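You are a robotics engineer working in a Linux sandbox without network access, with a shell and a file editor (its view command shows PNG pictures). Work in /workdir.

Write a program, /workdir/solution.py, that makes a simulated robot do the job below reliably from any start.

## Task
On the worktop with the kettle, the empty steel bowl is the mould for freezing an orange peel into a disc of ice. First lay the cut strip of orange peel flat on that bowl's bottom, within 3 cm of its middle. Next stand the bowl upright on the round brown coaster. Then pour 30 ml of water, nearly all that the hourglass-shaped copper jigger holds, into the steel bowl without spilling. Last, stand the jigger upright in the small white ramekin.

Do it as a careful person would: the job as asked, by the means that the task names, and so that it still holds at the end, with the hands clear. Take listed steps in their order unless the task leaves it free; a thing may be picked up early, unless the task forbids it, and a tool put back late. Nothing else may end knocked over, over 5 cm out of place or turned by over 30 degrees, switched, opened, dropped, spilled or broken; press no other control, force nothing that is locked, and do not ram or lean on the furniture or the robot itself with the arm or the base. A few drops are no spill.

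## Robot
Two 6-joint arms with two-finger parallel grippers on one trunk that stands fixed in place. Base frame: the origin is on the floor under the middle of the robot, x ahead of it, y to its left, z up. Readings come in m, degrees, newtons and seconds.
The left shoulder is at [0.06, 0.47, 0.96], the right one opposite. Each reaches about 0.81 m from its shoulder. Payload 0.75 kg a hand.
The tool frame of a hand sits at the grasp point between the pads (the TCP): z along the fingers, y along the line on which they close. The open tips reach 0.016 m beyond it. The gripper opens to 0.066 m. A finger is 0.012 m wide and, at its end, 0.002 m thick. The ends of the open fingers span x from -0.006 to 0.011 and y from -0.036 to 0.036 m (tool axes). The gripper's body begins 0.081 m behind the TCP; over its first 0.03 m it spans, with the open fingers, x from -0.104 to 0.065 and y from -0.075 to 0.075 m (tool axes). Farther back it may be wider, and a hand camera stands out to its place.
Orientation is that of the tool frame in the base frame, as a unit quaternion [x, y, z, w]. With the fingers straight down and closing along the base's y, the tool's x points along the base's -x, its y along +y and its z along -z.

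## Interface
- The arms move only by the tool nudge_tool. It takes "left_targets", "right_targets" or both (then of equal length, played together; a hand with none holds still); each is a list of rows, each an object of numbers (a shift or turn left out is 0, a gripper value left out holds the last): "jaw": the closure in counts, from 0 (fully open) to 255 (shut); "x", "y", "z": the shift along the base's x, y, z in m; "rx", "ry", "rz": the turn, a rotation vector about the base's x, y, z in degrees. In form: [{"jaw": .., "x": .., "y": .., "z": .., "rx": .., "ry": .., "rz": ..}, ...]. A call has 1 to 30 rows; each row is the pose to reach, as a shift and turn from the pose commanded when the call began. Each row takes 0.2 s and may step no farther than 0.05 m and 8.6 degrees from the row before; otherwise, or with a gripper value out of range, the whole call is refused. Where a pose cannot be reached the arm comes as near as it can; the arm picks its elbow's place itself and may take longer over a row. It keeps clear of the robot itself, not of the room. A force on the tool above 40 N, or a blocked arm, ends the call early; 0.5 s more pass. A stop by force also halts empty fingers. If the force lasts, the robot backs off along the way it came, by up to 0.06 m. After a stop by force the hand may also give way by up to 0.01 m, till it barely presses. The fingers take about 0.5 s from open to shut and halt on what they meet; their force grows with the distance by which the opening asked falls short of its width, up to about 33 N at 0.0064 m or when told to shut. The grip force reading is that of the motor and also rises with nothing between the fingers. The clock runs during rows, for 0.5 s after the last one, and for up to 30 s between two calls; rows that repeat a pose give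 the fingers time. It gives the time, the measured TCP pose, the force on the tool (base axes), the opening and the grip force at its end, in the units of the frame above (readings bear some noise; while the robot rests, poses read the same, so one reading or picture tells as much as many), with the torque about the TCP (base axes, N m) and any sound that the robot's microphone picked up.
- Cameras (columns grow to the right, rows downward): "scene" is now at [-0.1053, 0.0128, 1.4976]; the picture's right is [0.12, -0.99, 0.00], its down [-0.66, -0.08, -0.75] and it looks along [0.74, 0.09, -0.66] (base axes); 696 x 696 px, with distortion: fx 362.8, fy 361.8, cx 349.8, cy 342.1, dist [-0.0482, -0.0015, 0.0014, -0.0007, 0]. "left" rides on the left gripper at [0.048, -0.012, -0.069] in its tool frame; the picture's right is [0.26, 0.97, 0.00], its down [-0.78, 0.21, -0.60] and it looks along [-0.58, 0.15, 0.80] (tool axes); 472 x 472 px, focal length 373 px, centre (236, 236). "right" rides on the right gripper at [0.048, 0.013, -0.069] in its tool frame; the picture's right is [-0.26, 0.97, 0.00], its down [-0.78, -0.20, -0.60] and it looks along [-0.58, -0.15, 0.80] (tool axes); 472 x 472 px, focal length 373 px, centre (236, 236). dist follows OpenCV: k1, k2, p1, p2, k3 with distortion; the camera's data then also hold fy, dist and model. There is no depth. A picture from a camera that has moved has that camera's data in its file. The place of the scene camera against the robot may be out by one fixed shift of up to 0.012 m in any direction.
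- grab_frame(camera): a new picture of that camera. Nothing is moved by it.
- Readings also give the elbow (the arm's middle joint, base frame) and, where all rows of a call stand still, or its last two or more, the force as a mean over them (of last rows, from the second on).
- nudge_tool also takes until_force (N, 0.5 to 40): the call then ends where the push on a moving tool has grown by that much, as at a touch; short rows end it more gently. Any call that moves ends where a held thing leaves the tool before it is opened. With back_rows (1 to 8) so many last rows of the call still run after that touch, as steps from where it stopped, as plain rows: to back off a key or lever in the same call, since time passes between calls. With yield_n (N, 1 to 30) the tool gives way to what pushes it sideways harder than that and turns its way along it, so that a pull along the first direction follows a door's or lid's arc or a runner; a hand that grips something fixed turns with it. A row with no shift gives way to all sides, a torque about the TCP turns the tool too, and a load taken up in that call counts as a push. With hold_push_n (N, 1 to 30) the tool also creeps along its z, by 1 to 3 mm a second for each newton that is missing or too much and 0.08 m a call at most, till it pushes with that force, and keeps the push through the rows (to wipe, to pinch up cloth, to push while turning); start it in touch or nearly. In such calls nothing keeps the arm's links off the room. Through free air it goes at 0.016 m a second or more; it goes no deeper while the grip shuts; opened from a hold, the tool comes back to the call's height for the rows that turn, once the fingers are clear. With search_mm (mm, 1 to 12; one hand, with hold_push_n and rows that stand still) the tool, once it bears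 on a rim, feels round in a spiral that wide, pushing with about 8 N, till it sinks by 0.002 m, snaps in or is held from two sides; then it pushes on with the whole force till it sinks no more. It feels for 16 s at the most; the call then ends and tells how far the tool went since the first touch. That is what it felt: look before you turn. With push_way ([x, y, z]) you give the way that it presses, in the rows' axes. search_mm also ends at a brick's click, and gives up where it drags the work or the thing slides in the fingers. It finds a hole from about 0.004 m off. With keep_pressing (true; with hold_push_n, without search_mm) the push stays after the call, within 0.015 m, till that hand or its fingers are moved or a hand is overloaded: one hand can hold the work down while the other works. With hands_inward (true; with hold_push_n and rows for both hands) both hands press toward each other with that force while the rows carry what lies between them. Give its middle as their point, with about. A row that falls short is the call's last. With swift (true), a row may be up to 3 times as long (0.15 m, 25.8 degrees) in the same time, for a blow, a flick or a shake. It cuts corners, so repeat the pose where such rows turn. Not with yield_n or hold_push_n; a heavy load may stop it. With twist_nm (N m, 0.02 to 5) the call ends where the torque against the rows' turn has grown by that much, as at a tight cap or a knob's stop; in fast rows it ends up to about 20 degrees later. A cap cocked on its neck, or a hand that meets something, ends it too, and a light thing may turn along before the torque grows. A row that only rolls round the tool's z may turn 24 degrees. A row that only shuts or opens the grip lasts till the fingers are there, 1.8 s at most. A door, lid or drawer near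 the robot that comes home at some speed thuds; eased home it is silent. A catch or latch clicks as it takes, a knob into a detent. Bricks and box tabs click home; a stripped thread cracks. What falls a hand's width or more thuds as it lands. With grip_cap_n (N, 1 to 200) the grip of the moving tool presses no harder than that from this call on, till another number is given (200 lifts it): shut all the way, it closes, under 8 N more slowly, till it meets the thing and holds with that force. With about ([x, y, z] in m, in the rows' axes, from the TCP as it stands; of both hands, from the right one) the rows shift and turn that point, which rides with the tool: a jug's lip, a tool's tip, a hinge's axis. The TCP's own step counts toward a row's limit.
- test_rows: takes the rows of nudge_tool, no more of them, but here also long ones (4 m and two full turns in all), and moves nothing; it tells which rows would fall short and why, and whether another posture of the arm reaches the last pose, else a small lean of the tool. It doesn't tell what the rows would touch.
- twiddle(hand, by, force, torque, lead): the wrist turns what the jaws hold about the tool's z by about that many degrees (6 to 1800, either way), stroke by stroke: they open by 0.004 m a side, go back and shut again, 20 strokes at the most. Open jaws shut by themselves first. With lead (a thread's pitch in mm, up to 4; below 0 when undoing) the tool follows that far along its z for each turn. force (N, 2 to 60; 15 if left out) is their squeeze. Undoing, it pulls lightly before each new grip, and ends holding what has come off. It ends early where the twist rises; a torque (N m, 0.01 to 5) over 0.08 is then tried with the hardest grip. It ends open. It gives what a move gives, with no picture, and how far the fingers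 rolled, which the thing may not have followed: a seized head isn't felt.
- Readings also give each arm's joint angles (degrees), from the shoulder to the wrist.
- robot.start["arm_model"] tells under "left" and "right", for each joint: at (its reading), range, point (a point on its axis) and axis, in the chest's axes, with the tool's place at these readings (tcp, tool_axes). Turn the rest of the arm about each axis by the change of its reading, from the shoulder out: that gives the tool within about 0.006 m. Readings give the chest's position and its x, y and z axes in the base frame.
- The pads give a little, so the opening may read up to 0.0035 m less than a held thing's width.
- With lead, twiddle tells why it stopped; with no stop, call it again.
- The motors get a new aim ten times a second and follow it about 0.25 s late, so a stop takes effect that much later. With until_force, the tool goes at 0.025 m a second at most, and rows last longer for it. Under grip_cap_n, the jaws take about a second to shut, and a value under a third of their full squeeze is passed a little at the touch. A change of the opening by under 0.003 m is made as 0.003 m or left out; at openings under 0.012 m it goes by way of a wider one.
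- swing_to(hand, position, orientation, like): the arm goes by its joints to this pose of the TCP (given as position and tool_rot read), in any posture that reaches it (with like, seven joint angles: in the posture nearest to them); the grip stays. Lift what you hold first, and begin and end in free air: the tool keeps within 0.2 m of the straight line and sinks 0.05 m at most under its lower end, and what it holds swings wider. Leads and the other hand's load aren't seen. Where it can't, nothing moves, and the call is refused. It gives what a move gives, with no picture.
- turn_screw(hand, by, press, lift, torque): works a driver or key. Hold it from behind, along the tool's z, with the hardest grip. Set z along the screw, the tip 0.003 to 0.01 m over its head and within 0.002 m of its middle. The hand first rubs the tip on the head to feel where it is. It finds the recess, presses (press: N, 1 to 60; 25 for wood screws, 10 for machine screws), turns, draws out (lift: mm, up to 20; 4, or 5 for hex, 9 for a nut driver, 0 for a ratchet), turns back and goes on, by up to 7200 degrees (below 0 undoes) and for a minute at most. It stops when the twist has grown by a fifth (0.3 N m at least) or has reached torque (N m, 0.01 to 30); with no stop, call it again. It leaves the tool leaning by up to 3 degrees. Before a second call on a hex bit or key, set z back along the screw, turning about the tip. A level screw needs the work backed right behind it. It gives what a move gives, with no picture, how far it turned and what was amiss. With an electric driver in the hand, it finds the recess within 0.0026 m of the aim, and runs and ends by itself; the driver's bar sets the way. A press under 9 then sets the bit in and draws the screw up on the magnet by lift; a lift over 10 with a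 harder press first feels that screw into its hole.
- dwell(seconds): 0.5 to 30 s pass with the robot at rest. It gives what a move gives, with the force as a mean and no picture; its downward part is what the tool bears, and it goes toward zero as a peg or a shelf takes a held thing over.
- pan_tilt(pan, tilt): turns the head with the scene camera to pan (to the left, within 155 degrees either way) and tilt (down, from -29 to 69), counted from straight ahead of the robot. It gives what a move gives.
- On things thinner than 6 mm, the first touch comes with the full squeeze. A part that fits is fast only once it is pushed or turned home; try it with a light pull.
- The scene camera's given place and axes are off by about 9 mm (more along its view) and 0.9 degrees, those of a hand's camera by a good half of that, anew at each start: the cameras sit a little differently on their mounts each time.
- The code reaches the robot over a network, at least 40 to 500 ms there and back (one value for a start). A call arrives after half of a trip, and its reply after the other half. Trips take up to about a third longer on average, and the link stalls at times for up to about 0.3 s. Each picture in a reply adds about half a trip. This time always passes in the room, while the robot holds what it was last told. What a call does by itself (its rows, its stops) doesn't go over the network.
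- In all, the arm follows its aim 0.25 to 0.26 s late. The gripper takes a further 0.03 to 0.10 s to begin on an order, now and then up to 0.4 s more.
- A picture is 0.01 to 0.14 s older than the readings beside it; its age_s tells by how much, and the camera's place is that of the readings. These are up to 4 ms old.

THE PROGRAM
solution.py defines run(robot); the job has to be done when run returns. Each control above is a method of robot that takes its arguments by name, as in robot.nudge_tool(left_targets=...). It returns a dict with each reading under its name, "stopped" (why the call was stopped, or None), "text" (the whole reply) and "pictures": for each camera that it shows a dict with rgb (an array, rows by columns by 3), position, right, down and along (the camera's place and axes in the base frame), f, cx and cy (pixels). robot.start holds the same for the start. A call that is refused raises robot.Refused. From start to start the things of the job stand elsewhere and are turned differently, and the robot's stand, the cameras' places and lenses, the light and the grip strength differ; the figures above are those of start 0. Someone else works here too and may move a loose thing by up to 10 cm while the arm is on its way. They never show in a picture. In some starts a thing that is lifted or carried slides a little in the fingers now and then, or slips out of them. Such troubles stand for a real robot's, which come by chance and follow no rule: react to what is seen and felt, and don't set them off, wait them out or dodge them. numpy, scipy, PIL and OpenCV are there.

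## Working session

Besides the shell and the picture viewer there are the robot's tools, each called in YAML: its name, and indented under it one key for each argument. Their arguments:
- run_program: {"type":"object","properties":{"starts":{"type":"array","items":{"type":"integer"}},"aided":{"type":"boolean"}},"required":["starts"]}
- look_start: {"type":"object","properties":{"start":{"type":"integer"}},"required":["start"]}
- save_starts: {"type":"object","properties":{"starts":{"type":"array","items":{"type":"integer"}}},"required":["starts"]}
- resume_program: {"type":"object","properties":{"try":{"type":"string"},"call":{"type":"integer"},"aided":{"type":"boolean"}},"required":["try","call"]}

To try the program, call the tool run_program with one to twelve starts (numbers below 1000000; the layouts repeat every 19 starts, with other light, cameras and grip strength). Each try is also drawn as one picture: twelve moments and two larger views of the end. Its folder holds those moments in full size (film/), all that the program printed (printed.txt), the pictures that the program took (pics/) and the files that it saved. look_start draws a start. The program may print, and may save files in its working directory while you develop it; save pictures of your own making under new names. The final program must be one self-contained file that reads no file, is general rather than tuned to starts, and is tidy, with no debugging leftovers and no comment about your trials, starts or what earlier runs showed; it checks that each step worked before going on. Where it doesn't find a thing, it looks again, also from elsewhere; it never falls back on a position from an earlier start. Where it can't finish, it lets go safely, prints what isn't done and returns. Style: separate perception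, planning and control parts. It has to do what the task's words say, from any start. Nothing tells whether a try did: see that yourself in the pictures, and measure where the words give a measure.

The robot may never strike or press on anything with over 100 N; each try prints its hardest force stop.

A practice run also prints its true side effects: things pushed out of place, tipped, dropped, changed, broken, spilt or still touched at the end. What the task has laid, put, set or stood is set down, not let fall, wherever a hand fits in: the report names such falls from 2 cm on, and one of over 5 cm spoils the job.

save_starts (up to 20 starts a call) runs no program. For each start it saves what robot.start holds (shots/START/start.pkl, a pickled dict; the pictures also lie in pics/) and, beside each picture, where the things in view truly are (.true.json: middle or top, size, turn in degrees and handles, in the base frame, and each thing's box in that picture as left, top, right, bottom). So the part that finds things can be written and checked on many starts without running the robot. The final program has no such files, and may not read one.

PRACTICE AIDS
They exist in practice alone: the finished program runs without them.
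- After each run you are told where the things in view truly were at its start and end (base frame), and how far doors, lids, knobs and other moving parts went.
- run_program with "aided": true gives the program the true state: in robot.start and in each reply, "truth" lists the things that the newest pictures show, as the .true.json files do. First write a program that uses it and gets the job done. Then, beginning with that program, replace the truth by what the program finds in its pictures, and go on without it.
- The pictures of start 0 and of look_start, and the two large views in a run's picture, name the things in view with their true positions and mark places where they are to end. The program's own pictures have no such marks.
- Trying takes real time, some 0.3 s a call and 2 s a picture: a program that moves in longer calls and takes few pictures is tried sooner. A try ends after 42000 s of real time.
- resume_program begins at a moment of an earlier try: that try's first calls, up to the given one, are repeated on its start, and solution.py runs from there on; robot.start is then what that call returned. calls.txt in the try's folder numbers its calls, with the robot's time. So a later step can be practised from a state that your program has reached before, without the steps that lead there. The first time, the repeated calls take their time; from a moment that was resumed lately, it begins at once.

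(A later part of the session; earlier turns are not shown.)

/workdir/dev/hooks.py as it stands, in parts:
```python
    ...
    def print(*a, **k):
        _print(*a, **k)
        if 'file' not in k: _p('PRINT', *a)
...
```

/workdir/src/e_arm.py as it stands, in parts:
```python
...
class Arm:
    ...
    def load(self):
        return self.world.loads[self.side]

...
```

run_program:
  starts: [31,50,69,88,107,126,145,164,183,202,221,240]
  aided: true

```text
start 31: the program ran to its end; ended at 216 s after 142 calls; force stops 0; side effects: spilled 17 ml or g; jigger is still touched; something was spilt; picture: runs/044_start31/film.png
truly, at the start (base frame, m): orange peel middle [0.38, 0.13, 0.914]; steel cube bowl middle [0.509, 0.331, 0.938], turned 123.0 degrees; coaster middle [0.45, 0.088, 0.913], turned 53.0 degrees; tall copper jigger middle [0.367, -0.17, 0.971], turned -31.0 degrees; ramekin middle [0.573, -0.107, 0.933], turned 0.0 degrees; kettle switch middle [0.549, -0.453, 0.948], turned to 0.0 degrees (shut 0.0, open 14.0); kettle lid middle [0.623, -0.371, 1.125], turned to -0.0 degrees (shut 0.0, open 82.0); kettle middle [0.632, -0.398, 1.024], turned -70.0 degrees; kettle base middle [0.621, -0.368, 0.921], turned -70.0 degrees
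truly, at the end (base frame, m): orange peel middle [0.465, 0.083, 0.924]; steel cube bowl middle [0.448, 0.086, 0.944], turned 91.0 degrees; tall copper jigger middle [0.343, 0.12, 1.029], turned -15.0 degrees; ramekin middle [0.573, -0.107, 0.933], turned 0.0 degrees; top sink run drawer middle [0.524, 0.155, 0.787], slid to 0.0 (shut 0.0, open 0.475); orange middle [0.711, 0.003, 0.953]; second sink run drawer middle [0.524, 0.155, 0.641], slid to 0.0 (shut 0.0, open 0.475); white fruit bowl middle [0.757, -0.015, 0.934], turned -90.0 degrees
truly, parts that move: kettle switch turns from 0 (shut) to 14 (open) degrees: 0 at the start, 0 to 0 on the way, 0 at the end; kettle lid turns from 0 (shut) to 82 (open) degrees: -0 at the start, -0 to -0 on the way, -0 at the end; top sink run drawer slides from 0 (shut) to 475 (open) mm: 0 at the start, 0 to 0 on the way, 0 at the end; second sink run drawer slides from 0 (shut) to 475 (open) mm: 0 at the start, 0 to 0 on the way, 0 at the end; tap lever turns from 0 (shut) to 40 (open) degrees: 0 at the start, 0 to 0 on the way, 0 at the end
variant {'peel': (0.018, 0), 's': -0.05, 'secs': 4}

start 50: the program ran to its end; ended at 182 s after 141 calls; force stops 0; side effects: spilled 16 ml or g; jigger is still touched; something was spilt; picture: runs/044_start50/film.png
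truly, at the start (base frame, m): orange peel middle [0.38, 0.13, 0.914]; steel cube bowl middle [0.509, 0.331, 0.938], turned 123.0 degrees; coaster middle [0.45, 0.088, 0.913], turned 53.0 degrees; tall copper jigger middle [0.367, -0.17, 0.971], turned -31.0 degrees; ramekin middle [0.573, -0.107, 0.933], turned 0.0 degrees; kettle switch middle [0.549, -0.453, 0.948], turned to 0.0 degrees (shut 0.0, open 14.0); kettle lid middle [0.623, -0.371, 1.125], turned to -0.0 degrees (shut 0.0, open 82.0); kettle middle [0.632, -0.398, 1.024], turned -70.0 degrees; kettle base middle [0.621, -0.368, 0.921], turned -70.0 degrees
truly, at the end (base frame, m): orange peel middle [0.454, 0.092, 0.924]; steel cube bowl middle [0.451, 0.087, 0.944], turned 95.0 degrees; tall copper jigger middle [0.352, 0.118, 1.027], turned -16.0 degrees; ramekin middle [0.573, -0.107, 0.933], turned 0.0 degrees; top sink run drawer middle [0.524, 0.155, 0.787], slid to 0.0 (shut 0.0, open 0.475); orange middle [0.711, 0.003, 0.953]; second sink run drawer middle [0.524, 0.155, 0.641], slid to 0.0 (shut 0.0, open 0.475); white fruit bowl middle [0.757, -0.015, 0.934], turned -90.0 degrees; orange middle [0.756, -0.061, 0.953]
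truly, parts that move: kettle switch turns from 0 (shut) to 14 (open) degrees: 0 at the start, 0 to 0 on the way, 0 at the end; kettle lid turns from 0 (shut) to 82 (open) degrees: -0 at the start, -0 to -0 on the way, -0 at the end; top sink run drawer slides from 0 (shut) to 475 (open) mm: 0 at the start, 0 to 0 on the way, 0 at the end; second sink run drawer slides from 0 (shut) to 475 (open) mm: 0 at the start, 0 to 0 on the way, 0 at the end
variant {'peel': (0.018, 0), 's': -0.047, 'secs': 8}

start 69: the program ran to its end; ended at 199 s after 143 calls; force stops 0; side effects: jigger is still touched; picture: runs/044_start69/film.png
truly, at the start (base frame, m): orange peel middle [0.38, 0.13, 0.914]; steel cube bowl middle [0.509, 0.331, 0.938], turned 123.0 degrees; coaster middle [0.45, 0.088, 0.913], turned 53.0 degrees; tall copper jigger middle [0.367, -0.17, 0.971], turned -31.0 degrees; ramekin middle [0.573, -0.107, 0.933], turned 0.0 degrees; kettle switch middle [0.549, -0.453, 0.948], turned to 0.0 degrees (shut 0.0, open 14.0); kettle lid middle [0.623, -0.371, 1.125], turned to -0.0 degrees (shut 0.0, open 82.0); kettle middle [0.632, -0.398, 1.024], turned -70.0 degrees; kettle base middle [0.621, -0.368, 0.921], turned -70.0 degrees
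truly, at the end (base frame, m): orange peel middle [0.465, 0.081, 0.924]; steel cube bowl middle [0.448, 0.087, 0.944], turned 94.0 degrees; tall copper jigger middle [0.343, 0.124, 1.029], turned -10.0 degrees; ramekin middle [0.573, -0.107, 0.933], turned 0.0 degrees; top sink run drawer middle [0.524, 0.155, 0.787], slid to 0.0 (shut 0.0, open 0.475); orange middle [0.711, 0.003, 0.953]; second sink run drawer middle [0.524, 0.155, 0.641], slid to 0.0 (shut 0.0, open 0.475)
truly, parts that move: kettle switch turns from 0 (shut) to 14 (open) degrees: 0 at the start, 0 to 0 on the way, 0 at the end; kettle lid turns from 0 (shut) to 82 (open) degrees: -0 at the start, -0 to -0 on the way, -0 at the end; top sink run drawer slides from 0 (shut) to 475 (open) mm: 0 at the start, 0 to 0 on the way, 0 at the end; second sink run drawer slides from 0 (shut) to 475 (open) mm: 0 at the start, 0 to 0 on the way, 0 at the end
variant {'peel': (0.018, 0), 's': -0.05, 'secs': 4}

start 88: the program ran to its end; ended at 199 s after 144 calls; force stops 0; side effects: jigger tipped; jigger is still touched; something was spilt; picture: runs/044_start88/film.png
truly, at the start (base frame, m): orange peel middle [0.38, 0.13, 0.914]; steel cube bowl middle [0.509, 0.331, 0.938], turned 123.0 degrees; coaster middle [0.45, 0.088, 0.913], turned 53.0 degrees; tall copper jigger middle [0.367, -0.17, 0.971], turned -31.0 degrees; ramekin middle [0.573, -0.107, 0.933], turned 0.0 degrees; kettle switch middle [0.549, -0.453, 0.948], turned to 0.0 degrees (shut 0.0, open 14.0); kettle lid middle [0.623, -0.371, 1.125], turned to -0.0 degrees (shut 0.0, open 82.0); kettle middle [0.632, -0.398, 1.024], turned -70.0 degrees; kettle base middle [0.621, -0.368, 0.921], turned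 -70.0 degrees
truly, at the end (base frame, m): orange peel middle [0.468, 0.08, 0.924]; steel cube bowl middle [0.45, 0.086, 0.944], turned 93.0 degrees; tall copper jigger middle [0.345, 0.12, 1.024], turned -8.0 degrees; ramekin middle [0.573, -0.107, 0.933], turned 0.0 degrees; top sink run drawer middle [0.524, 0.155, 0.787], slid to 0.0 (shut 0.0, open 0.475); orange middle [0.711, 0.003, 0.953]; second sink run drawer middle [0.524, 0.155, 0.641], slid to 0.0 (shut 0.0, open 0.475); white fruit bowl middle [0.757, -0.015, 0.934], turned -90.0 degrees
truly, parts that move: kettle switch turns from 0 (shut) to 14 (open) degrees: 0 at the start, 0 to 0 on the way, 0 at the end; kettle lid turns from 0 (shut) to 82 (open) degrees: -0 at the start, -0 to -0 on the way, -0 at the end; top sink run drawer slides from 0 (shut) to 475 (open) mm: 0 at the start, 0 to 0 on the way, 0 at the end; second sink run drawer slides from 0 (shut) to 475 (open) mm: 0 at the start, 0 to 0 on the way, 0 at the end
variant {'peel': (0.018, 0), 's': -0.047, 'secs': 8}

start 107: the program ran to its end; ended at 317 s after 211 calls; force stops 0; side effects: jigger is still touched; picture: runs/044_start107/film.png
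truly, at the start (base frame, m): orange peel middle [0.38, 0.13, 0.914]; steel cube bowl middle [0.509, 0.331, 0.938], turned 123.0 degrees; coaster middle [0.45, 0.088, 0.913], turned 53.0 degrees; tall copper jigger middle [0.367, -0.17, 0.971], turned -31.0 degrees; ramekin middle [0.573, -0.107, 0.933], turned 0.0 degrees; kettle switch middle [0.549, -0.453, 0.948], turned to 0.0 degrees (shut 0.0, open 14.0); kettle lid middle [0.623, -0.371, 1.125], turned to -0.0 degrees (shut 0.0, open 82.0); kettle middle [0.632, -0.398, 1.024], turned -70.0 degrees; kettle base middle [0.621, -0.368, 0.921], turned -70.0 degrees
truly, at the end (base frame, m): orange peel middle [0.466, 0.076, 0.924]; steel cube bowl middle [0.448, 0.087, 0.944], turned 98.0 degrees; tall copper jigger middle [0.346, 0.125, 1.03], turned -13.0 degrees; ramekin middle [0.573, -0.107, 0.933], turned 0.0 degrees; top sink run drawer middle [0.524, 0.155, 0.787], slid to 0.0 (shut 0.0, open 0.475); orange middle [0.711, 0.003, 0.953]; second sink run drawer middle [0.524, 0.155, 0.641], slid to 0.0 (shut 0.0, open 0.475); white fruit bowl middle [0.757, -0.015, 0.934], turned -90.0 degrees
truly, parts that move: kettle switch turns from 0 (shut) to 14 (open) degrees: 0 at the start, 0 to 0 on the way, 0 at the end; kettle lid turns from 0 (shut) to 82 (open) degrees: -0 at the start, -0 to -0 on the way, -0 at the end; top sink run drawer slides from 0 (shut) to 475 (open) mm: 0 at the start, 0 to 0 on the way, 0 at the end; second sink run drawer slides from 0 (shut) to 475 (open) mm: 0 at the start, 0 to 0 on the way, 0 at the end; tap lever turns from 0 (shut) to 40 (open) degrees: 0 at the start, 0 to 0 on the way, 0 at the end
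variant {'peel': (0.018, 0), 's': -0.05, 'secs': 4}
Trouble: there is no reachable and clear pose to lay the peel
Trouble: there is no reachable and clear pose to lay the peel

start 126: the program ran to its end; ended at 207 s after 140 calls; force stops 0; side effects: spilled 5 ml or g; jigger is still touched; something was spilt; picture: runs/044_start126/film.png
truly, at the start (base frame, m): orange peel middle [0.38, 0.13, 0.914]; steel cube bowl middle [0.509, 0.331, 0.938], turned 123.0 degrees; coaster middle [0.45, 0.088, 0.913], turned 53.0 degrees; tall copper jigger middle [0.367, -0.17, 0.971], turned -31.0 degrees; ramekin middle [0.573, -0.107, 0.933], turned 0.0 degrees; kettle switch middle [0.549, -0.453, 0.948], turned to 0.0 degrees (shut 0.0, open 14.0); kettle lid middle [0.623, -0.371, 1.125], turned to -0.0 degrees (shut 0.0, open 82.0); kettle middle [0.632, -0.398, 1.024], turned -70.0 degrees; kettle base middle [0.621, -0.368, 0.921], turned -70.0 degrees; top sink run drawer middle [0.524, 0.155, 0.787], slid to 0.0 (shut 0.0, open 0.475)
truly, at the end (base frame, m): orange peel middle [0.462, 0.079, 0.924]; steel cube bowl middle [0.447, 0.086, 0.944], turned 94.0 degrees; tall copper jigger middle [0.349, 0.12, 1.029], turned -15.0 degrees; ramekin middle [0.573, -0.107, 0.933], turned 0.0 degrees; top sink run drawer middle [0.524, 0.155, 0.787], slid to 0.0 (shut 0.0, open 0.475); orange middle [0.711, 0.003, 0.953]; second sink run drawer middle [0.524, 0.155, 0.641], slid to 0.0 (shut 0.0, open 0.475); white fruit bowl middle [0.757, -0.015, 0.934], turned -90.0 degrees
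truly, parts that move: kettle switch turns from 0 (shut) to 14 (open) degrees: 0 at the start, 0 to 0 on the way, 0 at the end; kettle lid turns from 0 (shut) to 82 (open) degrees: -0 at the start, -0 to -0 on the way, -0 at the end; top sink run drawer slides from 0 (shut) to 475 (open) mm: 0 at the start, 0 to 0 on the way, 0 at the end; second sink run drawer slides from 0 (shut) to 475 (open) mm: 0 at the start, 0 to 0 on the way, 0 at the end
variant {'peel': (0.018, 0), 's': -0.047, 'secs': 8}

start 145: the program ran to its end; ended at 172 s after 135 calls; force stops 0; side effects: jigger is still touched; picture: runs/044_start145/film.png
truly, at the start (base frame, m): orange peel middle [0.38, 0.13, 0.914]; steel cube bowl middle [0.509, 0.331, 0.938], turned 123.0 degrees; coaster middle [0.45, 0.088, 0.913], turned 53.0 degrees; tall copper jigger middle [0.367, -0.17, 0.971], turned -31.0 degrees; ramekin middle [0.573, -0.107, 0.933], turned 0.0 degrees; kettle switch middle [0.549, -0.453, 0.948], turned to 0.0 degrees (shut 0.0, open 14.0); kettle lid middle [0.623, -0.371, 1.125], turned to -0.0 degrees (shut 0.0, open 82.0); kettle middle [0.632, -0.398, 1.024], turned -70.0 degrees; kettle base middle [0.621, -0.368, 0.921], turned -70.0 degrees
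truly, at the end (base frame, m): orange peel middle [0.466, 0.086, 0.924]; steel cube bowl middle [0.454, 0.087, 0.944], turned 94.0 degrees; tall copper jigger middle [0.354, 0.121, 1.029], turned -16.0 degrees; ramekin middle [0.573, -0.107, 0.933], turned 0.0 degrees; top sink run drawer middle [0.524, 0.155, 0.787], slid to 0.0 (shut 0.0, open 0.475); orange middle [0.711, 0.003, 0.953]; second sink run drawer middle [0.524, 0.155, 0.641], slid to 0.0 (shut 0.0, open 0.475); white fruit bowl middle [0.757, -0.015, 0.934], turned -90.0 degrees
truly, parts that move: kettle switch turns from 0 (shut) to 14 (open) degrees: 0 at the start, 0 to 0 on the way, 0 at the end; kettle lid turns from 0 (shut) to 82 (open) degrees: -0 at the start, -0 to -0 on the way, -0 at the end; top sink run drawer slides from 0 (shut) to 475 (open) mm: 0 at the start, 0 to 0 on the way, 0 at the end; second sink run drawer slides from 0 (shut) to 475 (open) mm: 0 at the start, 0 to 0 on the way, 0 at the end
variant {'peel': (0.018, 0), 's': -0.05, 'secs': 4}

start 164: the program ran to its end; ended at 208 s after 151 calls; force stops 0; side effects: spilled 7 ml or g; jigger is still touched; something was spilt; picture: runs/044_start164/film.png
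truly, at the start (base frame, m): orange peel middle [0.38, 0.13, 0.914]; steel cube bowl middle [0.509, 0.331, 0.938], turned 123.0 degrees; coaster middle [0.45, 0.088, 0.913], turned 53.0 degrees; tall copper jigger middle [0.367, -0.17, 0.971], turned -31.0 degrees; ramekin middle [0.573, -0.107, 0.933], turned 0.0 degrees; kettle switch middle [0.549, -0.453, 0.948], turned to 0.0 degrees (shut 0.0, open 14.0); kettle lid middle [0.623, -0.371, 1.125], turned to -0.0 degrees (shut 0.0, open 82.0); kettle middle [0.632, -0.398, 1.024], turned -70.0 degrees; kettle base middle [0.621, -0.368, 0.921], turned -70.0 degrees
truly, at the end (base frame, m): orange peel middle [0.463, 0.08, 0.924]; steel cube bowl middle [0.449, 0.087, 0.944], turned 94.0 degrees; tall copper jigger middle [0.352, 0.12, 1.029], turned -14.0 degrees; ramekin middle [0.573, -0.107, 0.933], turned 0.0 degrees; top sink run drawer middle [0.524, 0.155, 0.787], slid to 0.0 (shut 0.0, open 0.475); orange middle [0.711, 0.003, 0.953]; second sink run drawer middle [0.524, 0.155, 0.641], slid to 0.0 (shut 0.0, open 0.475); white fruit bowl middle [0.757, -0.015, 0.934], turned -90.0 degrees
truly, parts that move: kettle switch turns from 0 (shut) to 14 (open) degrees: 0 at the start, 0 to 0 on the way, 0 at the end; kettle lid turns from 0 (shut) to 82 (open) degrees: -0 at the start, -0 to -0 on the way, -0 at the end; top sink run drawer slides from 0 (shut) to 475 (open) mm: 0 at the start, 0 to 0 on the way, 0 at the end; second sink run drawer slides from 0 (shut) to 475 (open) mm: 0 at the start, 0 to 0 on the way, 0 at the end
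variant {'peel': (0.018, 0), 's': -0.047, 'secs': 8}

start 183: the program ran to its end; ended at 190 s after 141 calls; force stops 0; side effects: jigger tipped; jigger is still touched; picture: runs/044_start183/film.png
truly, at the start (base frame, m): orange peel middle [0.38, 0.13, 0.914]; steel cube bowl middle [0.509, 0.331, 0.938], turned 123.0 degrees; coaster middle [0.45, 0.088, 0.913], turned 53.0 degrees; tall copper jigger middle [0.367, -0.17, 0.971], turned -31.0 degrees; ramekin middle [0.573, -0.107, 0.933], turned 0.0 degrees; kettle switch middle [0.549, -0.453, 0.948], turned to 0.0 degrees (shut 0.0, open 14.0); kettle lid middle [0.623, -0.371, 1.125], turned to -0.0 degrees (shut 0.0, open 82.0); kettle middle [0.632, -0.398, 1.024], turned -70.0 degrees; kettle base middle [0.621, -0.368, 0.921], turned -70.0 degrees
truly, at the end (base frame, m): orange peel middle [0.469, 0.08, 0.924]; steel cube bowl middle [0.45, 0.086, 0.944], turned 95.0 degrees; tall copper jigger middle [0.352, 0.12, 1.034], turned -8.0 degrees; ramekin middle [0.573, -0.107, 0.933], turned 0.0 degrees; top sink run drawer middle [0.524, 0.155, 0.787], slid to 0.0 (shut 0.0, open 0.475); orange middle [0.711, 0.003, 0.953]; second sink run drawer middle [0.524, 0.155, 0.641], slid to 0.0 (shut 0.0, open 0.475); white fruit bowl middle [0.757, -0.015, 0.934], turned -90.0 degrees
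truly, parts that move: kettle switch turns from 0 (shut) to 14 (open) degrees: 0 at the start, 0 to 0 on the way, 0 at the end; kettle lid turns from 0 (shut) to 82 (open) degrees: -0 at the start, -0 to -0 on the way, -0 at the end; top sink run drawer slides from 0 (shut) to 475 (open) mm: 0 at the start, 0 to 0 on the way, 0 at the end; second sink run drawer slides from 0 (shut) to 475 (open) mm: 0 at the start, 0 to 0 on the way, 0 at the end
variant {'peel': (0.018, 0), 's': -0.05, 'secs': 4}

start 202: the program ran to its end; ended at 302 s after 211 calls; force stops 0; side effects: jigger is still touched; something was spilt; picture: runs/044_start202/film.png
truly, at the start (base frame, m): orange peel middle [0.38, 0.13, 0.914]; steel cube bowl middle [0.509, 0.331, 0.938], turned 123.0 degrees; coaster middle [0.45, 0.088, 0.913], turned 53.0 degrees; tall copper jigger middle [0.367, -0.17, 0.971], turned -31.0 degrees; ramekin middle [0.573, -0.107, 0.933], turned 0.0 degrees; kettle switch middle [0.549, -0.453, 0.948], turned to 0.0 degrees (shut 0.0, open 14.0); kettle lid middle [0.623, -0.371, 1.125], turned to -0.0 degrees (shut 0.0, open 82.0); kettle middle [0.632, -0.398, 1.024], turned -70.0 degrees; kettle base middle [0.621, -0.368, 0.921], turned -70.0 degrees; top sink run drawer middle [0.524, 0.155, 0.787], slid to 0.0 (shut 0.0, open 0.475)
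truly, at the end (base frame, m): orange peel middle [0.466, 0.086, 0.924]; steel cube bowl middle [0.455, 0.089, 0.944], turned 98.0 degrees; tall copper jigger middle [0.358, 0.122, 1.026], turned -16.0 degrees; ramekin middle [0.573, -0.107, 0.933], turned 0.0 degrees; top sink run drawer middle [0.524, 0.155, 0.787], slid to 0.0 (shut 0.0, open 0.475); orange middle [0.711, 0.003, 0.953]; second sink run drawer middle [0.524, 0.155, 0.641], slid to 0.0 (shut 0.0, open 0.475); white fruit bowl middle [0.757, -0.015, 0.934], turned -90.0 degrees; orange middle [0.756, -0.061, 0.953]
truly, parts that move: kettle switch turns from 0 (shut) to 14 (open) degrees: 0 at the start, 0 to 0 on the way, 0 at the end; kettle lid turns from 0 (shut) to 82 (open) degrees: -0 at the start, -0 to -0 on the way, -0 at the end; top sink run drawer slides from 0 (shut) to 475 (open) mm: 0 at the start, 0 to 0 on the way, 0 at the end; second sink run drawer slides from 0 (shut) to 475 (open) mm: 0 at the start, 0 to 0 on the way, 0 at the end; tap lever turns from 0 (shut) to 40 (open) degrees: 0 at the start, 0 to 0 on the way, 0 at the end
variant {'peel': (0.018, 0), 's': -0.047, 'secs': 8}
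Trouble: there is no reachable and clear pose to lay the peel
Trouble: there is no reachable and clear pose to lay the peel

start 221: the program ran to its end; ended at 246 s after 206 calls; force stops 0; side effects: jigger is still touched; picture: runs/044_start221/film.png
truly, at the start (base frame, m): orange peel middle [0.38, 0.13, 0.914]; steel cube bowl middle [0.509, 0.331, 0.938], turned 123.0 degrees; coaster middle [0.45, 0.088, 0.913], turned 53.0 degrees; tall copper jigger middle [0.367, -0.17, 0.971], turned -31.0 degrees; ramekin middle [0.573, -0.107, 0.933], turned 0.0 degrees; kettle switch middle [0.549, -0.453, 0.948], turned to 0.0 degrees (shut 0.0, open 14.0); kettle lid middle [0.623, -0.371, 1.125], turned to -0.0 degrees (shut 0.0, open 82.0); kettle middle [0.632, -0.398, 1.024], turned -70.0 degrees; kettle base middle [0.621, -0.368, 0.921], turned -70.0 degrees
truly, at the end (base frame, m): orange peel middle [0.467, 0.086, 0.924]; steel cube bowl middle [0.447, 0.088, 0.944], turned 93.0 degrees; tall copper jigger middle [0.35, 0.12, 1.037], turned -8.0 degrees; ramekin middle [0.573, -0.107, 0.933], turned 0.0 degrees; top sink run drawer middle [0.524, 0.155, 0.787], slid to 0.0 (shut 0.0, open 0.475); orange middle [0.711, 0.003, 0.953]; second sink run drawer middle [0.524, 0.155, 0.641], slid to 0.0 (shut 0.0, open 0.475); white fruit bowl middle [0.757, -0.015, 0.934], turned -90.0 degrees
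truly, parts that move: kettle switch turns from 0 (shut) to 14 (open) degrees: 0 at the start, 0 to 0 on the way, 0 at the end; kettle lid turns from 0 (shut) to 82 (open) degrees: -0 at the start, -0 to -0 on the way, -0 at the end; top sink run drawer slides from 0 (shut) to 475 (open) mm: 0 at the start, 0 to 0 on the way, 0 at the end; second sink run drawer slides from 0 (shut) to 475 (open) mm: 0 at the start, 0 to 0 on the way, 0 at the end
variant {'peel': (0.018, 0), 's': -0.05, 'secs': 4}
Trouble: the peel has slipped from the fingers

start 240: the program ran to its end; ended at 183 s after 139 calls; force stops 0; side effects: spilled 15 ml or g; jigger is still touched; something was spilt; picture: runs/044_start240/film.png
truly, at the start (base frame, m): orange peel middle [0.38, 0.13, 0.914]; steel cube bowl middle [0.509, 0.331, 0.938], turned 123.0 degrees; coaster middle [0.45, 0.088, 0.913], turned 53.0 degrees; tall copper jigger middle [0.367, -0.17, 0.971], turned -31.0 degrees; ramekin middle [0.573, -0.107, 0.933], turned 0.0 degrees; kettle switch middle [0.549, -0.453, 0.948], turned to 0.0 degrees (shut 0.0, open 14.0); kettle lid middle [0.623, -0.371, 1.125], turned to -0.0 degrees (shut 0.0, open 82.0); kettle middle [0.632, -0.398, 1.024], turned -70.0 degrees; kettle base middle [0.621, -0.368, 0.921], turned -70.0 degrees
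truly, at the end (base frame, m): orange peel middle [0.465, 0.082, 0.924]; steel cube bowl middle [0.447, 0.087, 0.944], turned 95.0 degrees; tall copper jigger middle [0.349, 0.12, 1.032], turned -15.0 degrees; ramekin middle [0.573, -0.107, 0.933], turned 0.0 degrees; top sink run drawer middle [0.524, 0.155, 0.787], slid to 0.0 (shut 0.0, open 0.475); orange middle [0.711, 0.003, 0.953]; second sink run drawer middle [0.524, 0.155, 0.641], slid to 0.0 (shut 0.0, open 0.475); white fruit bowl middle [0.757, -0.015, 0.934], turned -90.0 degrees
truly, parts that move: kettle switch turns from 0 (shut) to 14 (open) degrees: 0 at the start, 0 to 0 on the way, 0 at the end; kettle lid turns from 0 (shut) to 82 (open) degrees: -0 at the start, -0 to -0 on the way, -0 at the end; top sink run drawer slides from 0 (shut) to 475 (open) mm: 0 at the start, 0 to 0 on the way, 0 at the end; second sink run drawer slides from 0 (shut) to 475 (open) mm: 0 at the start, 0 to 0 on the way, 0 at the end
variant {'peel': (0.018, 0), 's': -0.047, 'secs': 8}
```

```bash
cd /workdir; python3 dev/v11.py -1 4 '044*'; cat dev/v11.py
```

```text
import sys, pickle, glob, cv2, numpy as np
tiles=[]; idx=int(sys.argv[1]); cols=int(sys.argv[2])
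fs=sum([glob.glob('/workdir/runs/%s'%r) for r in sys.argv[3:]],[])
fs=[(open(f+'/printed.txt').readline()[8:-1].replace("'",'').replace(' ',''),f) for f in fs if glob.glob(f+'/shots.pkl')]
for v,f in sorted(fs):
    S=pickle.load(open(f+'/shots.pkl','rb')); t,im=S[idx]
    im=np.ascontiguousarray(im[20:260,100:380,::-1]); im=cv2.resize(im,None,fx=1.7,fy=1.7,interpolation=cv2.INTER_CUBIC)
    im = np.clip(im * (175 / np.percentile(im, 80)), 0, 255).astype(np.uint8)
    cv2.putText(im,'%s %s'%(f.split('start')[1],v),(3,16),0,0.55,(255,0,0),2); tiles.append(im)
while len(tiles)%cols: tiles.append(tiles[0]*0)
for k in range(0,len(tiles),12):
    T=tiles[k:k+12]; cv2.imwrite('/workdir/pics/v%s.png'%('' if k==0 else k//12), np.vstack([np.hstack(T[i:i+cols]) for i in range(0,len(T),cols)]))
```

View /workdir/pics/v.png

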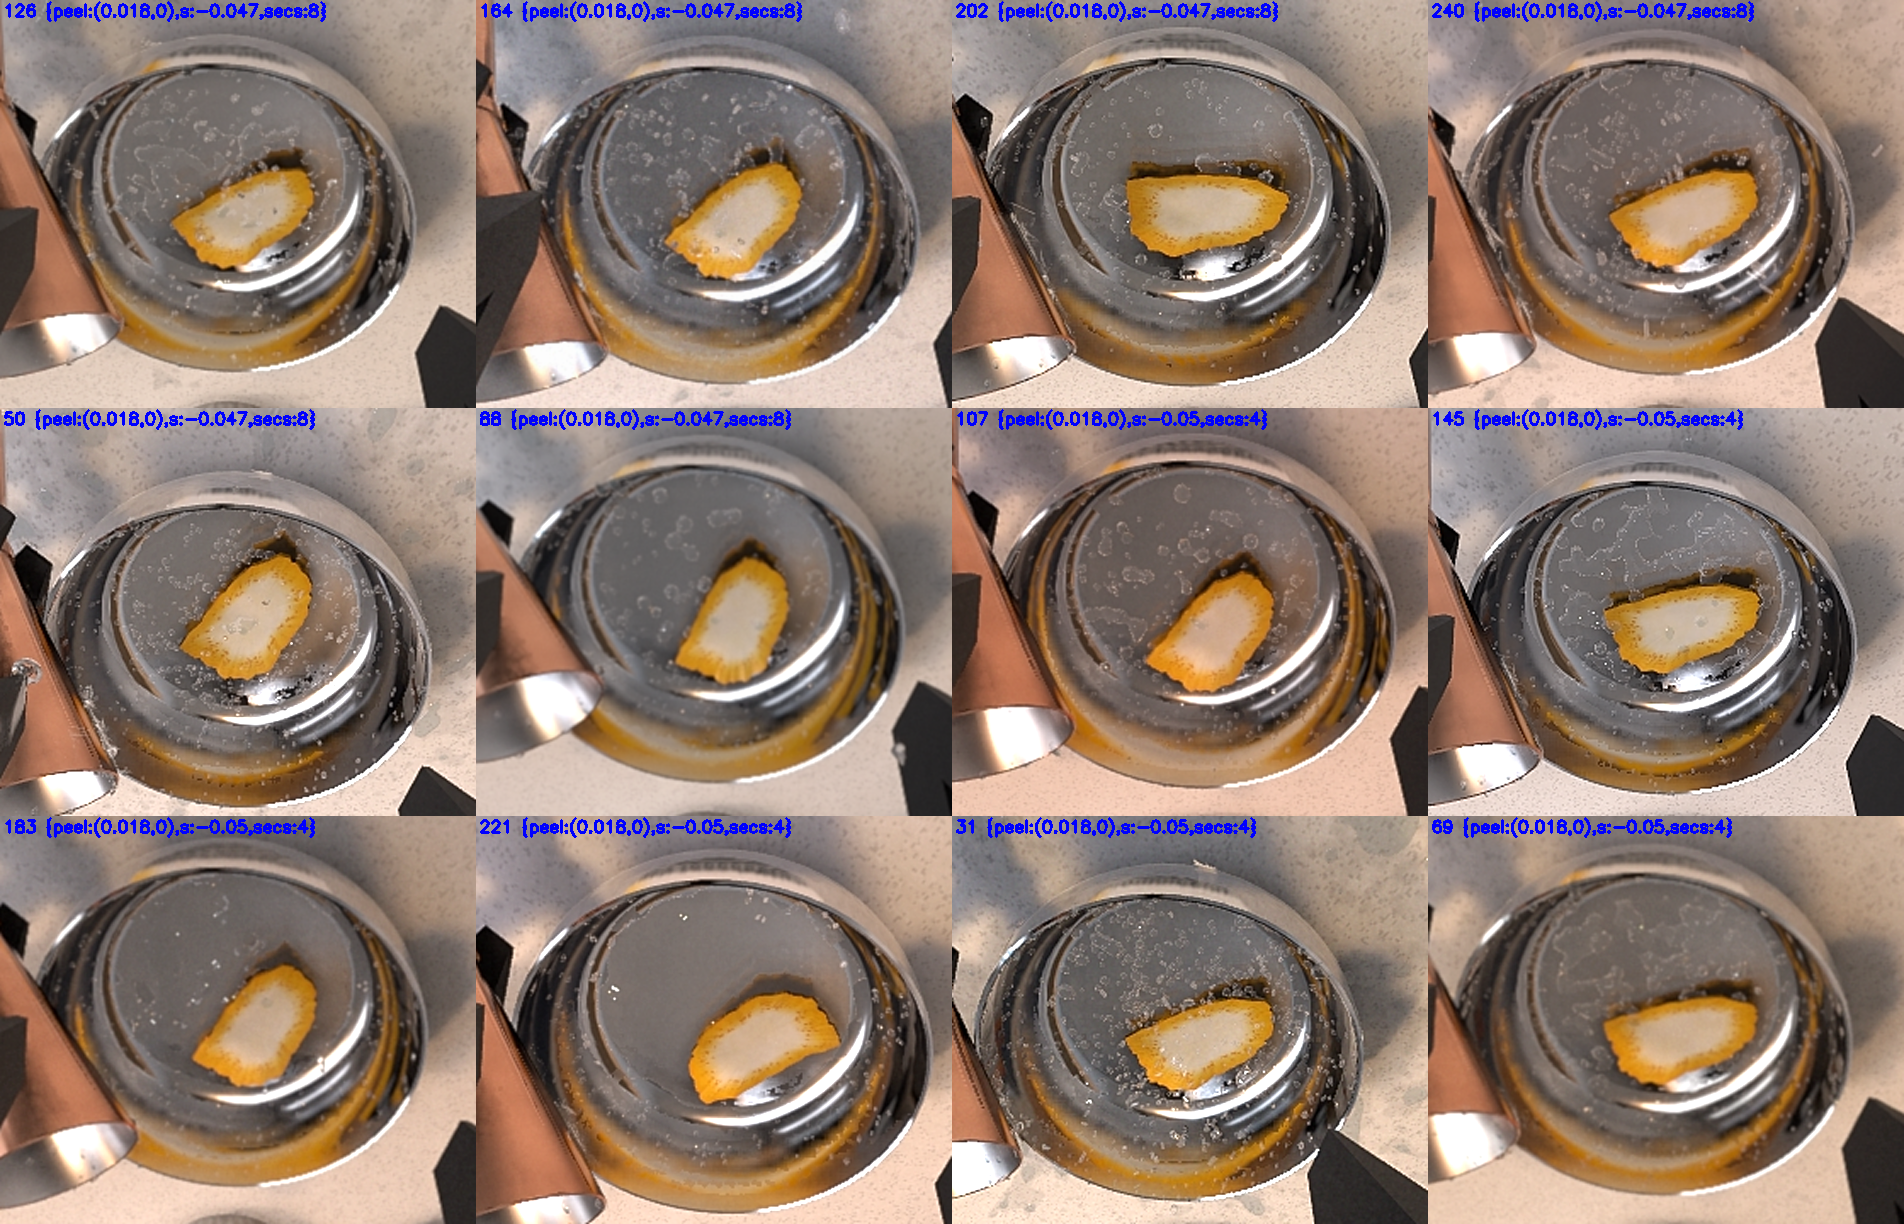

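```bash
cd /workdir; for s in 31 183 50; do echo == $s; grep -h "snap\|lip" runs/044_start$s/dev.txt | cut -c1-330; done; python3 dev/v11.py -2 4 '044*'; python3 - <<'E'
import json,glob
f=sorted(glob.glob('/workdir/shots/31/pics/*scene*.true.json'))[0]
for t in json.load(open(f)) if isinstance(json.load(open(f)),list) else json.load(open(f)).items(): print(t)
E
```

```text
== 31
[127 189s] lip [0.211 0.192 0.184 0.18  0.161 0.141 0.122 0.103 0.093 0.088 0.08  0.076
[133 198s] snap 1798950417.4 {'name': 'orange peel', 'centre': [0.466, 0.083, 0.924], 'corners': [[0.489, 0.103, 0.925], [0.472, 0.115, 0.928], [0.438, 0.067, 0.926], [0.47, 0.056, 0.927]], 'top_z': 0.929} [0.448, 0.086, 0.944] 3
[137 204s] snap 1798950547.3 {'name': 'orange peel', 'centre': [0.466, 0.083, 0.924], 'corners': [[0.489, 0.103, 0.925], [0.472, 0.115, 0.928], [0.438, 0.067, 0.926], [0.47, 0.056, 0.927]], 'top_z': 0.929} [0.448, 0.086, 0.944] 27
[140 212s] snap 1798951465.1 {'name': 'orange peel', 'centre': [0.465, 0.083, 0.924], 'corners': [[0.489, 0.102, 0.925], [0.472, 0.115, 0.928], [0.437, 0.068, 0.926], [0.469, 0.056, 0.927]], 'top_z': 0.929} [0.448, 0.086, 0.944] 33
[142 215s] snap 1798951842.2 {'name': 'orange peel', 'centre': [0.465, 0.083, 0.924], 'corners': [[0.489, 0.103, 0.925], [0.472, 0.115, 0.928], [0.438, 0.067, 0.926], [0.469, 0.056, 0.927]], 'top_z': 0.929} [0.448, 0.086, 0.944] 33
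== 183
[126 166s] lip [0.211 0.192 0.184 0.18  0.161 0.141 0.122 0.104 0.094 0.086 0.081 0.075
[132 174s] snap 1798950244.1 {'name': 'orange peel', 'centre': [0.469, 0.08, 0.924], 'corners': [[0.487, 0.059, 0.927], [0.48, 0.109, 0.925], [0.458, 0.111, 0.928], [0.454, 0.053, 0.926]], 'top_z': 0.929} [0.45, 0.086, 0.944] 3
[136 179s] snap 1798950369.0 {'name': 'orange peel', 'centre': [0.469, 0.08, 0.924], 'corners': [[0.487, 0.059, 0.927], [0.48, 0.109, 0.925], [0.458, 0.111, 0.928], [0.454, 0.053, 0.926]], 'top_z': 0.929} [0.45, 0.086, 0.944] 31
[139 187s] snap 1798951144.7 {'name': 'orange peel', 'centre': [0.469, 0.08, 0.924], 'corners': [[0.486, 0.059, 0.927], [0.48, 0.109, 0.925], [0.459, 0.112, 0.928], [0.453, 0.053, 0.926]], 'top_z': 0.929} [0.45, 0.086, 0.944] 39
[141 190s] snap 1798951359.6 {'name': 'orange peel', 'centre': [0.469, 0.081, 0.924], 'corners': [[0.487, 0.06, 0.927], [0.479, 0.109, 0.925], [0.458, 0.111, 0.928], [0.454, 0.053, 0.926]], 'top_z': 0.929} [0.45, 0.086, 0.944] 39
== 50
[126 155s] lip [0.211 0.192 0.184 0.18  0.161 0.141 0.122 0.109 0.099 0.09  0.085 0.083
[132 163s] snap 1798950010.7 {'name': 'orange peel', 'centre': [0.454, 0.092, 0.924], 'corners': [[0.47, 0.07, 0.927], [0.465, 0.12, 0.925], [0.444, 0.123, 0.928], [0.437, 0.065, 0.926]], 'top_z': 0.929} [0.45, 0.086, 0.944] 1
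[136 168s] snap 1798950067.1 {'name': 'orange peel', 'centre': [0.454, 0.092, 0.924], 'corners': [[0.47, 0.07, 0.927], [0.465, 0.12, 0.925], [0.444, 0.123, 0.928], [0.437, 0.065, 0.926]], 'top_z': 0.929} [0.45, 0.086, 0.944] 29
[139 179s] snap 1798951280.6 {'name': 'orange peel', 'centre': [0.454, 0.092, 0.924], 'corners': [[0.466, 0.12, 0.925], [0.445, 0.124, 0.928], [0.436, 0.066, 0.926], [0.469, 0.07, 0.927]], 'top_z': 0.929} [0.451, 0.087, 0.944] 36
[141 182s] snap 1798951532.0 {'name': 'orange peel', 'centre': [0.454, 0.092, 0.924], 'corners': [[0.469, 0.07, 0.927], [0.466, 0.12, 0.925], [0.445, 0.124, 0.928], [0.436, 0.065, 0.926]], 'top_z': 0.929} [0.451, 0.087, 0.944] 36
('time_s', 0.0)
('things', [{'name': 'orange peel', 'centre': [0.38, 0.13, 0.914], 'corners': [[0.41, 0.13, 0.915], [0.405, 0.151, 0.918], [0.348, 0.135, 0.916], [0.366, 0.106, 0.917]], 'top_z': 0.919, 'box': [340, 396, 363, 424]}, {'name': 'steel cube bowl', 'centre': [0.509, 0.331, 0.938], 'size': [0.164, 0.16, 0.055], 'yaw': 123.0, 'tilt': 0, 'foot_top_z': [0.91, 0.965], 'box': [243, 321, 314, 375]}, {'name': 'coaster', 'centre': [0.45, 0.088, 0.913], 'size': [0.1, 0.1, 0.006], 'yaw': 53.0, 'tilt': 0, 'foot_top_z': [0.91, 0.916], 'box': [353, 374, 398, 409]}, {'name': 'tall copper jigger', 'centre': [0.367, -0.17, 0.971], 'size': [0.045, 0.044, 0.121], 'yaw': -31.0, 'tilt': 0, 'foot_top_z': [0.91, 1.031], 'box': [488, 392, 532, 452]}, {'name': 'ramekin', 'centre': [0.573, -0.107, 0.933], 'size': [0.09, 0.088, 0.046], 'yaw': 0.0, 'tilt': 0, 'foot_top_z': [0.91, 0.956], 'box': [446, 340, 488, 379]}, {'name': 'kettle switch', 'centre': [0.549, -0.453, 0.948], 'handles': [[0.546, -0.457, 0.952]], 'moves': 'turns', 'axis': [0.76, -0.64, 0.0], 'pivot': [0.574, -0.423, 0.948], 'now': 0.0, 'shut_open':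 [0.0, 14.0], 'box': [611, 375, 637, 392]}, {'name': 'kettle lid', 'centre': [0.623, -0.371, 1.125], 'handles': [[0.616, -0.356, 1.148]], 'moves': 'turns', 'axis': [0.94, 0.34, 0.0], 'pivot': [0.642, -0.426, 1.125], 'now': -0.0, 'shut_open': [0.0, 82.0], 'box': [583, 278, 645, 311]}, {'name': 'kettle', 'centre': [0.632, -0.398, 1.024], 'size': [0.219, 0.156, 0.196], 'yaw': -70.0, 'tilt': 0, 'foot_top_z': [0.926, 1.122], 'handles': [[0.664, -0.486, 1.039]], 'box': [541, 284, 660, 388]}, {'name': 'kettle base', 'centre': [0.621, -0.368, 0.921], 'size': [0.179, 0.179, 0.023], 'yaw': -70.0, 'tilt': 0, 'foot_top_z': [0.91, 0.933], 'box': [534, 340, 618, 398]}])
```

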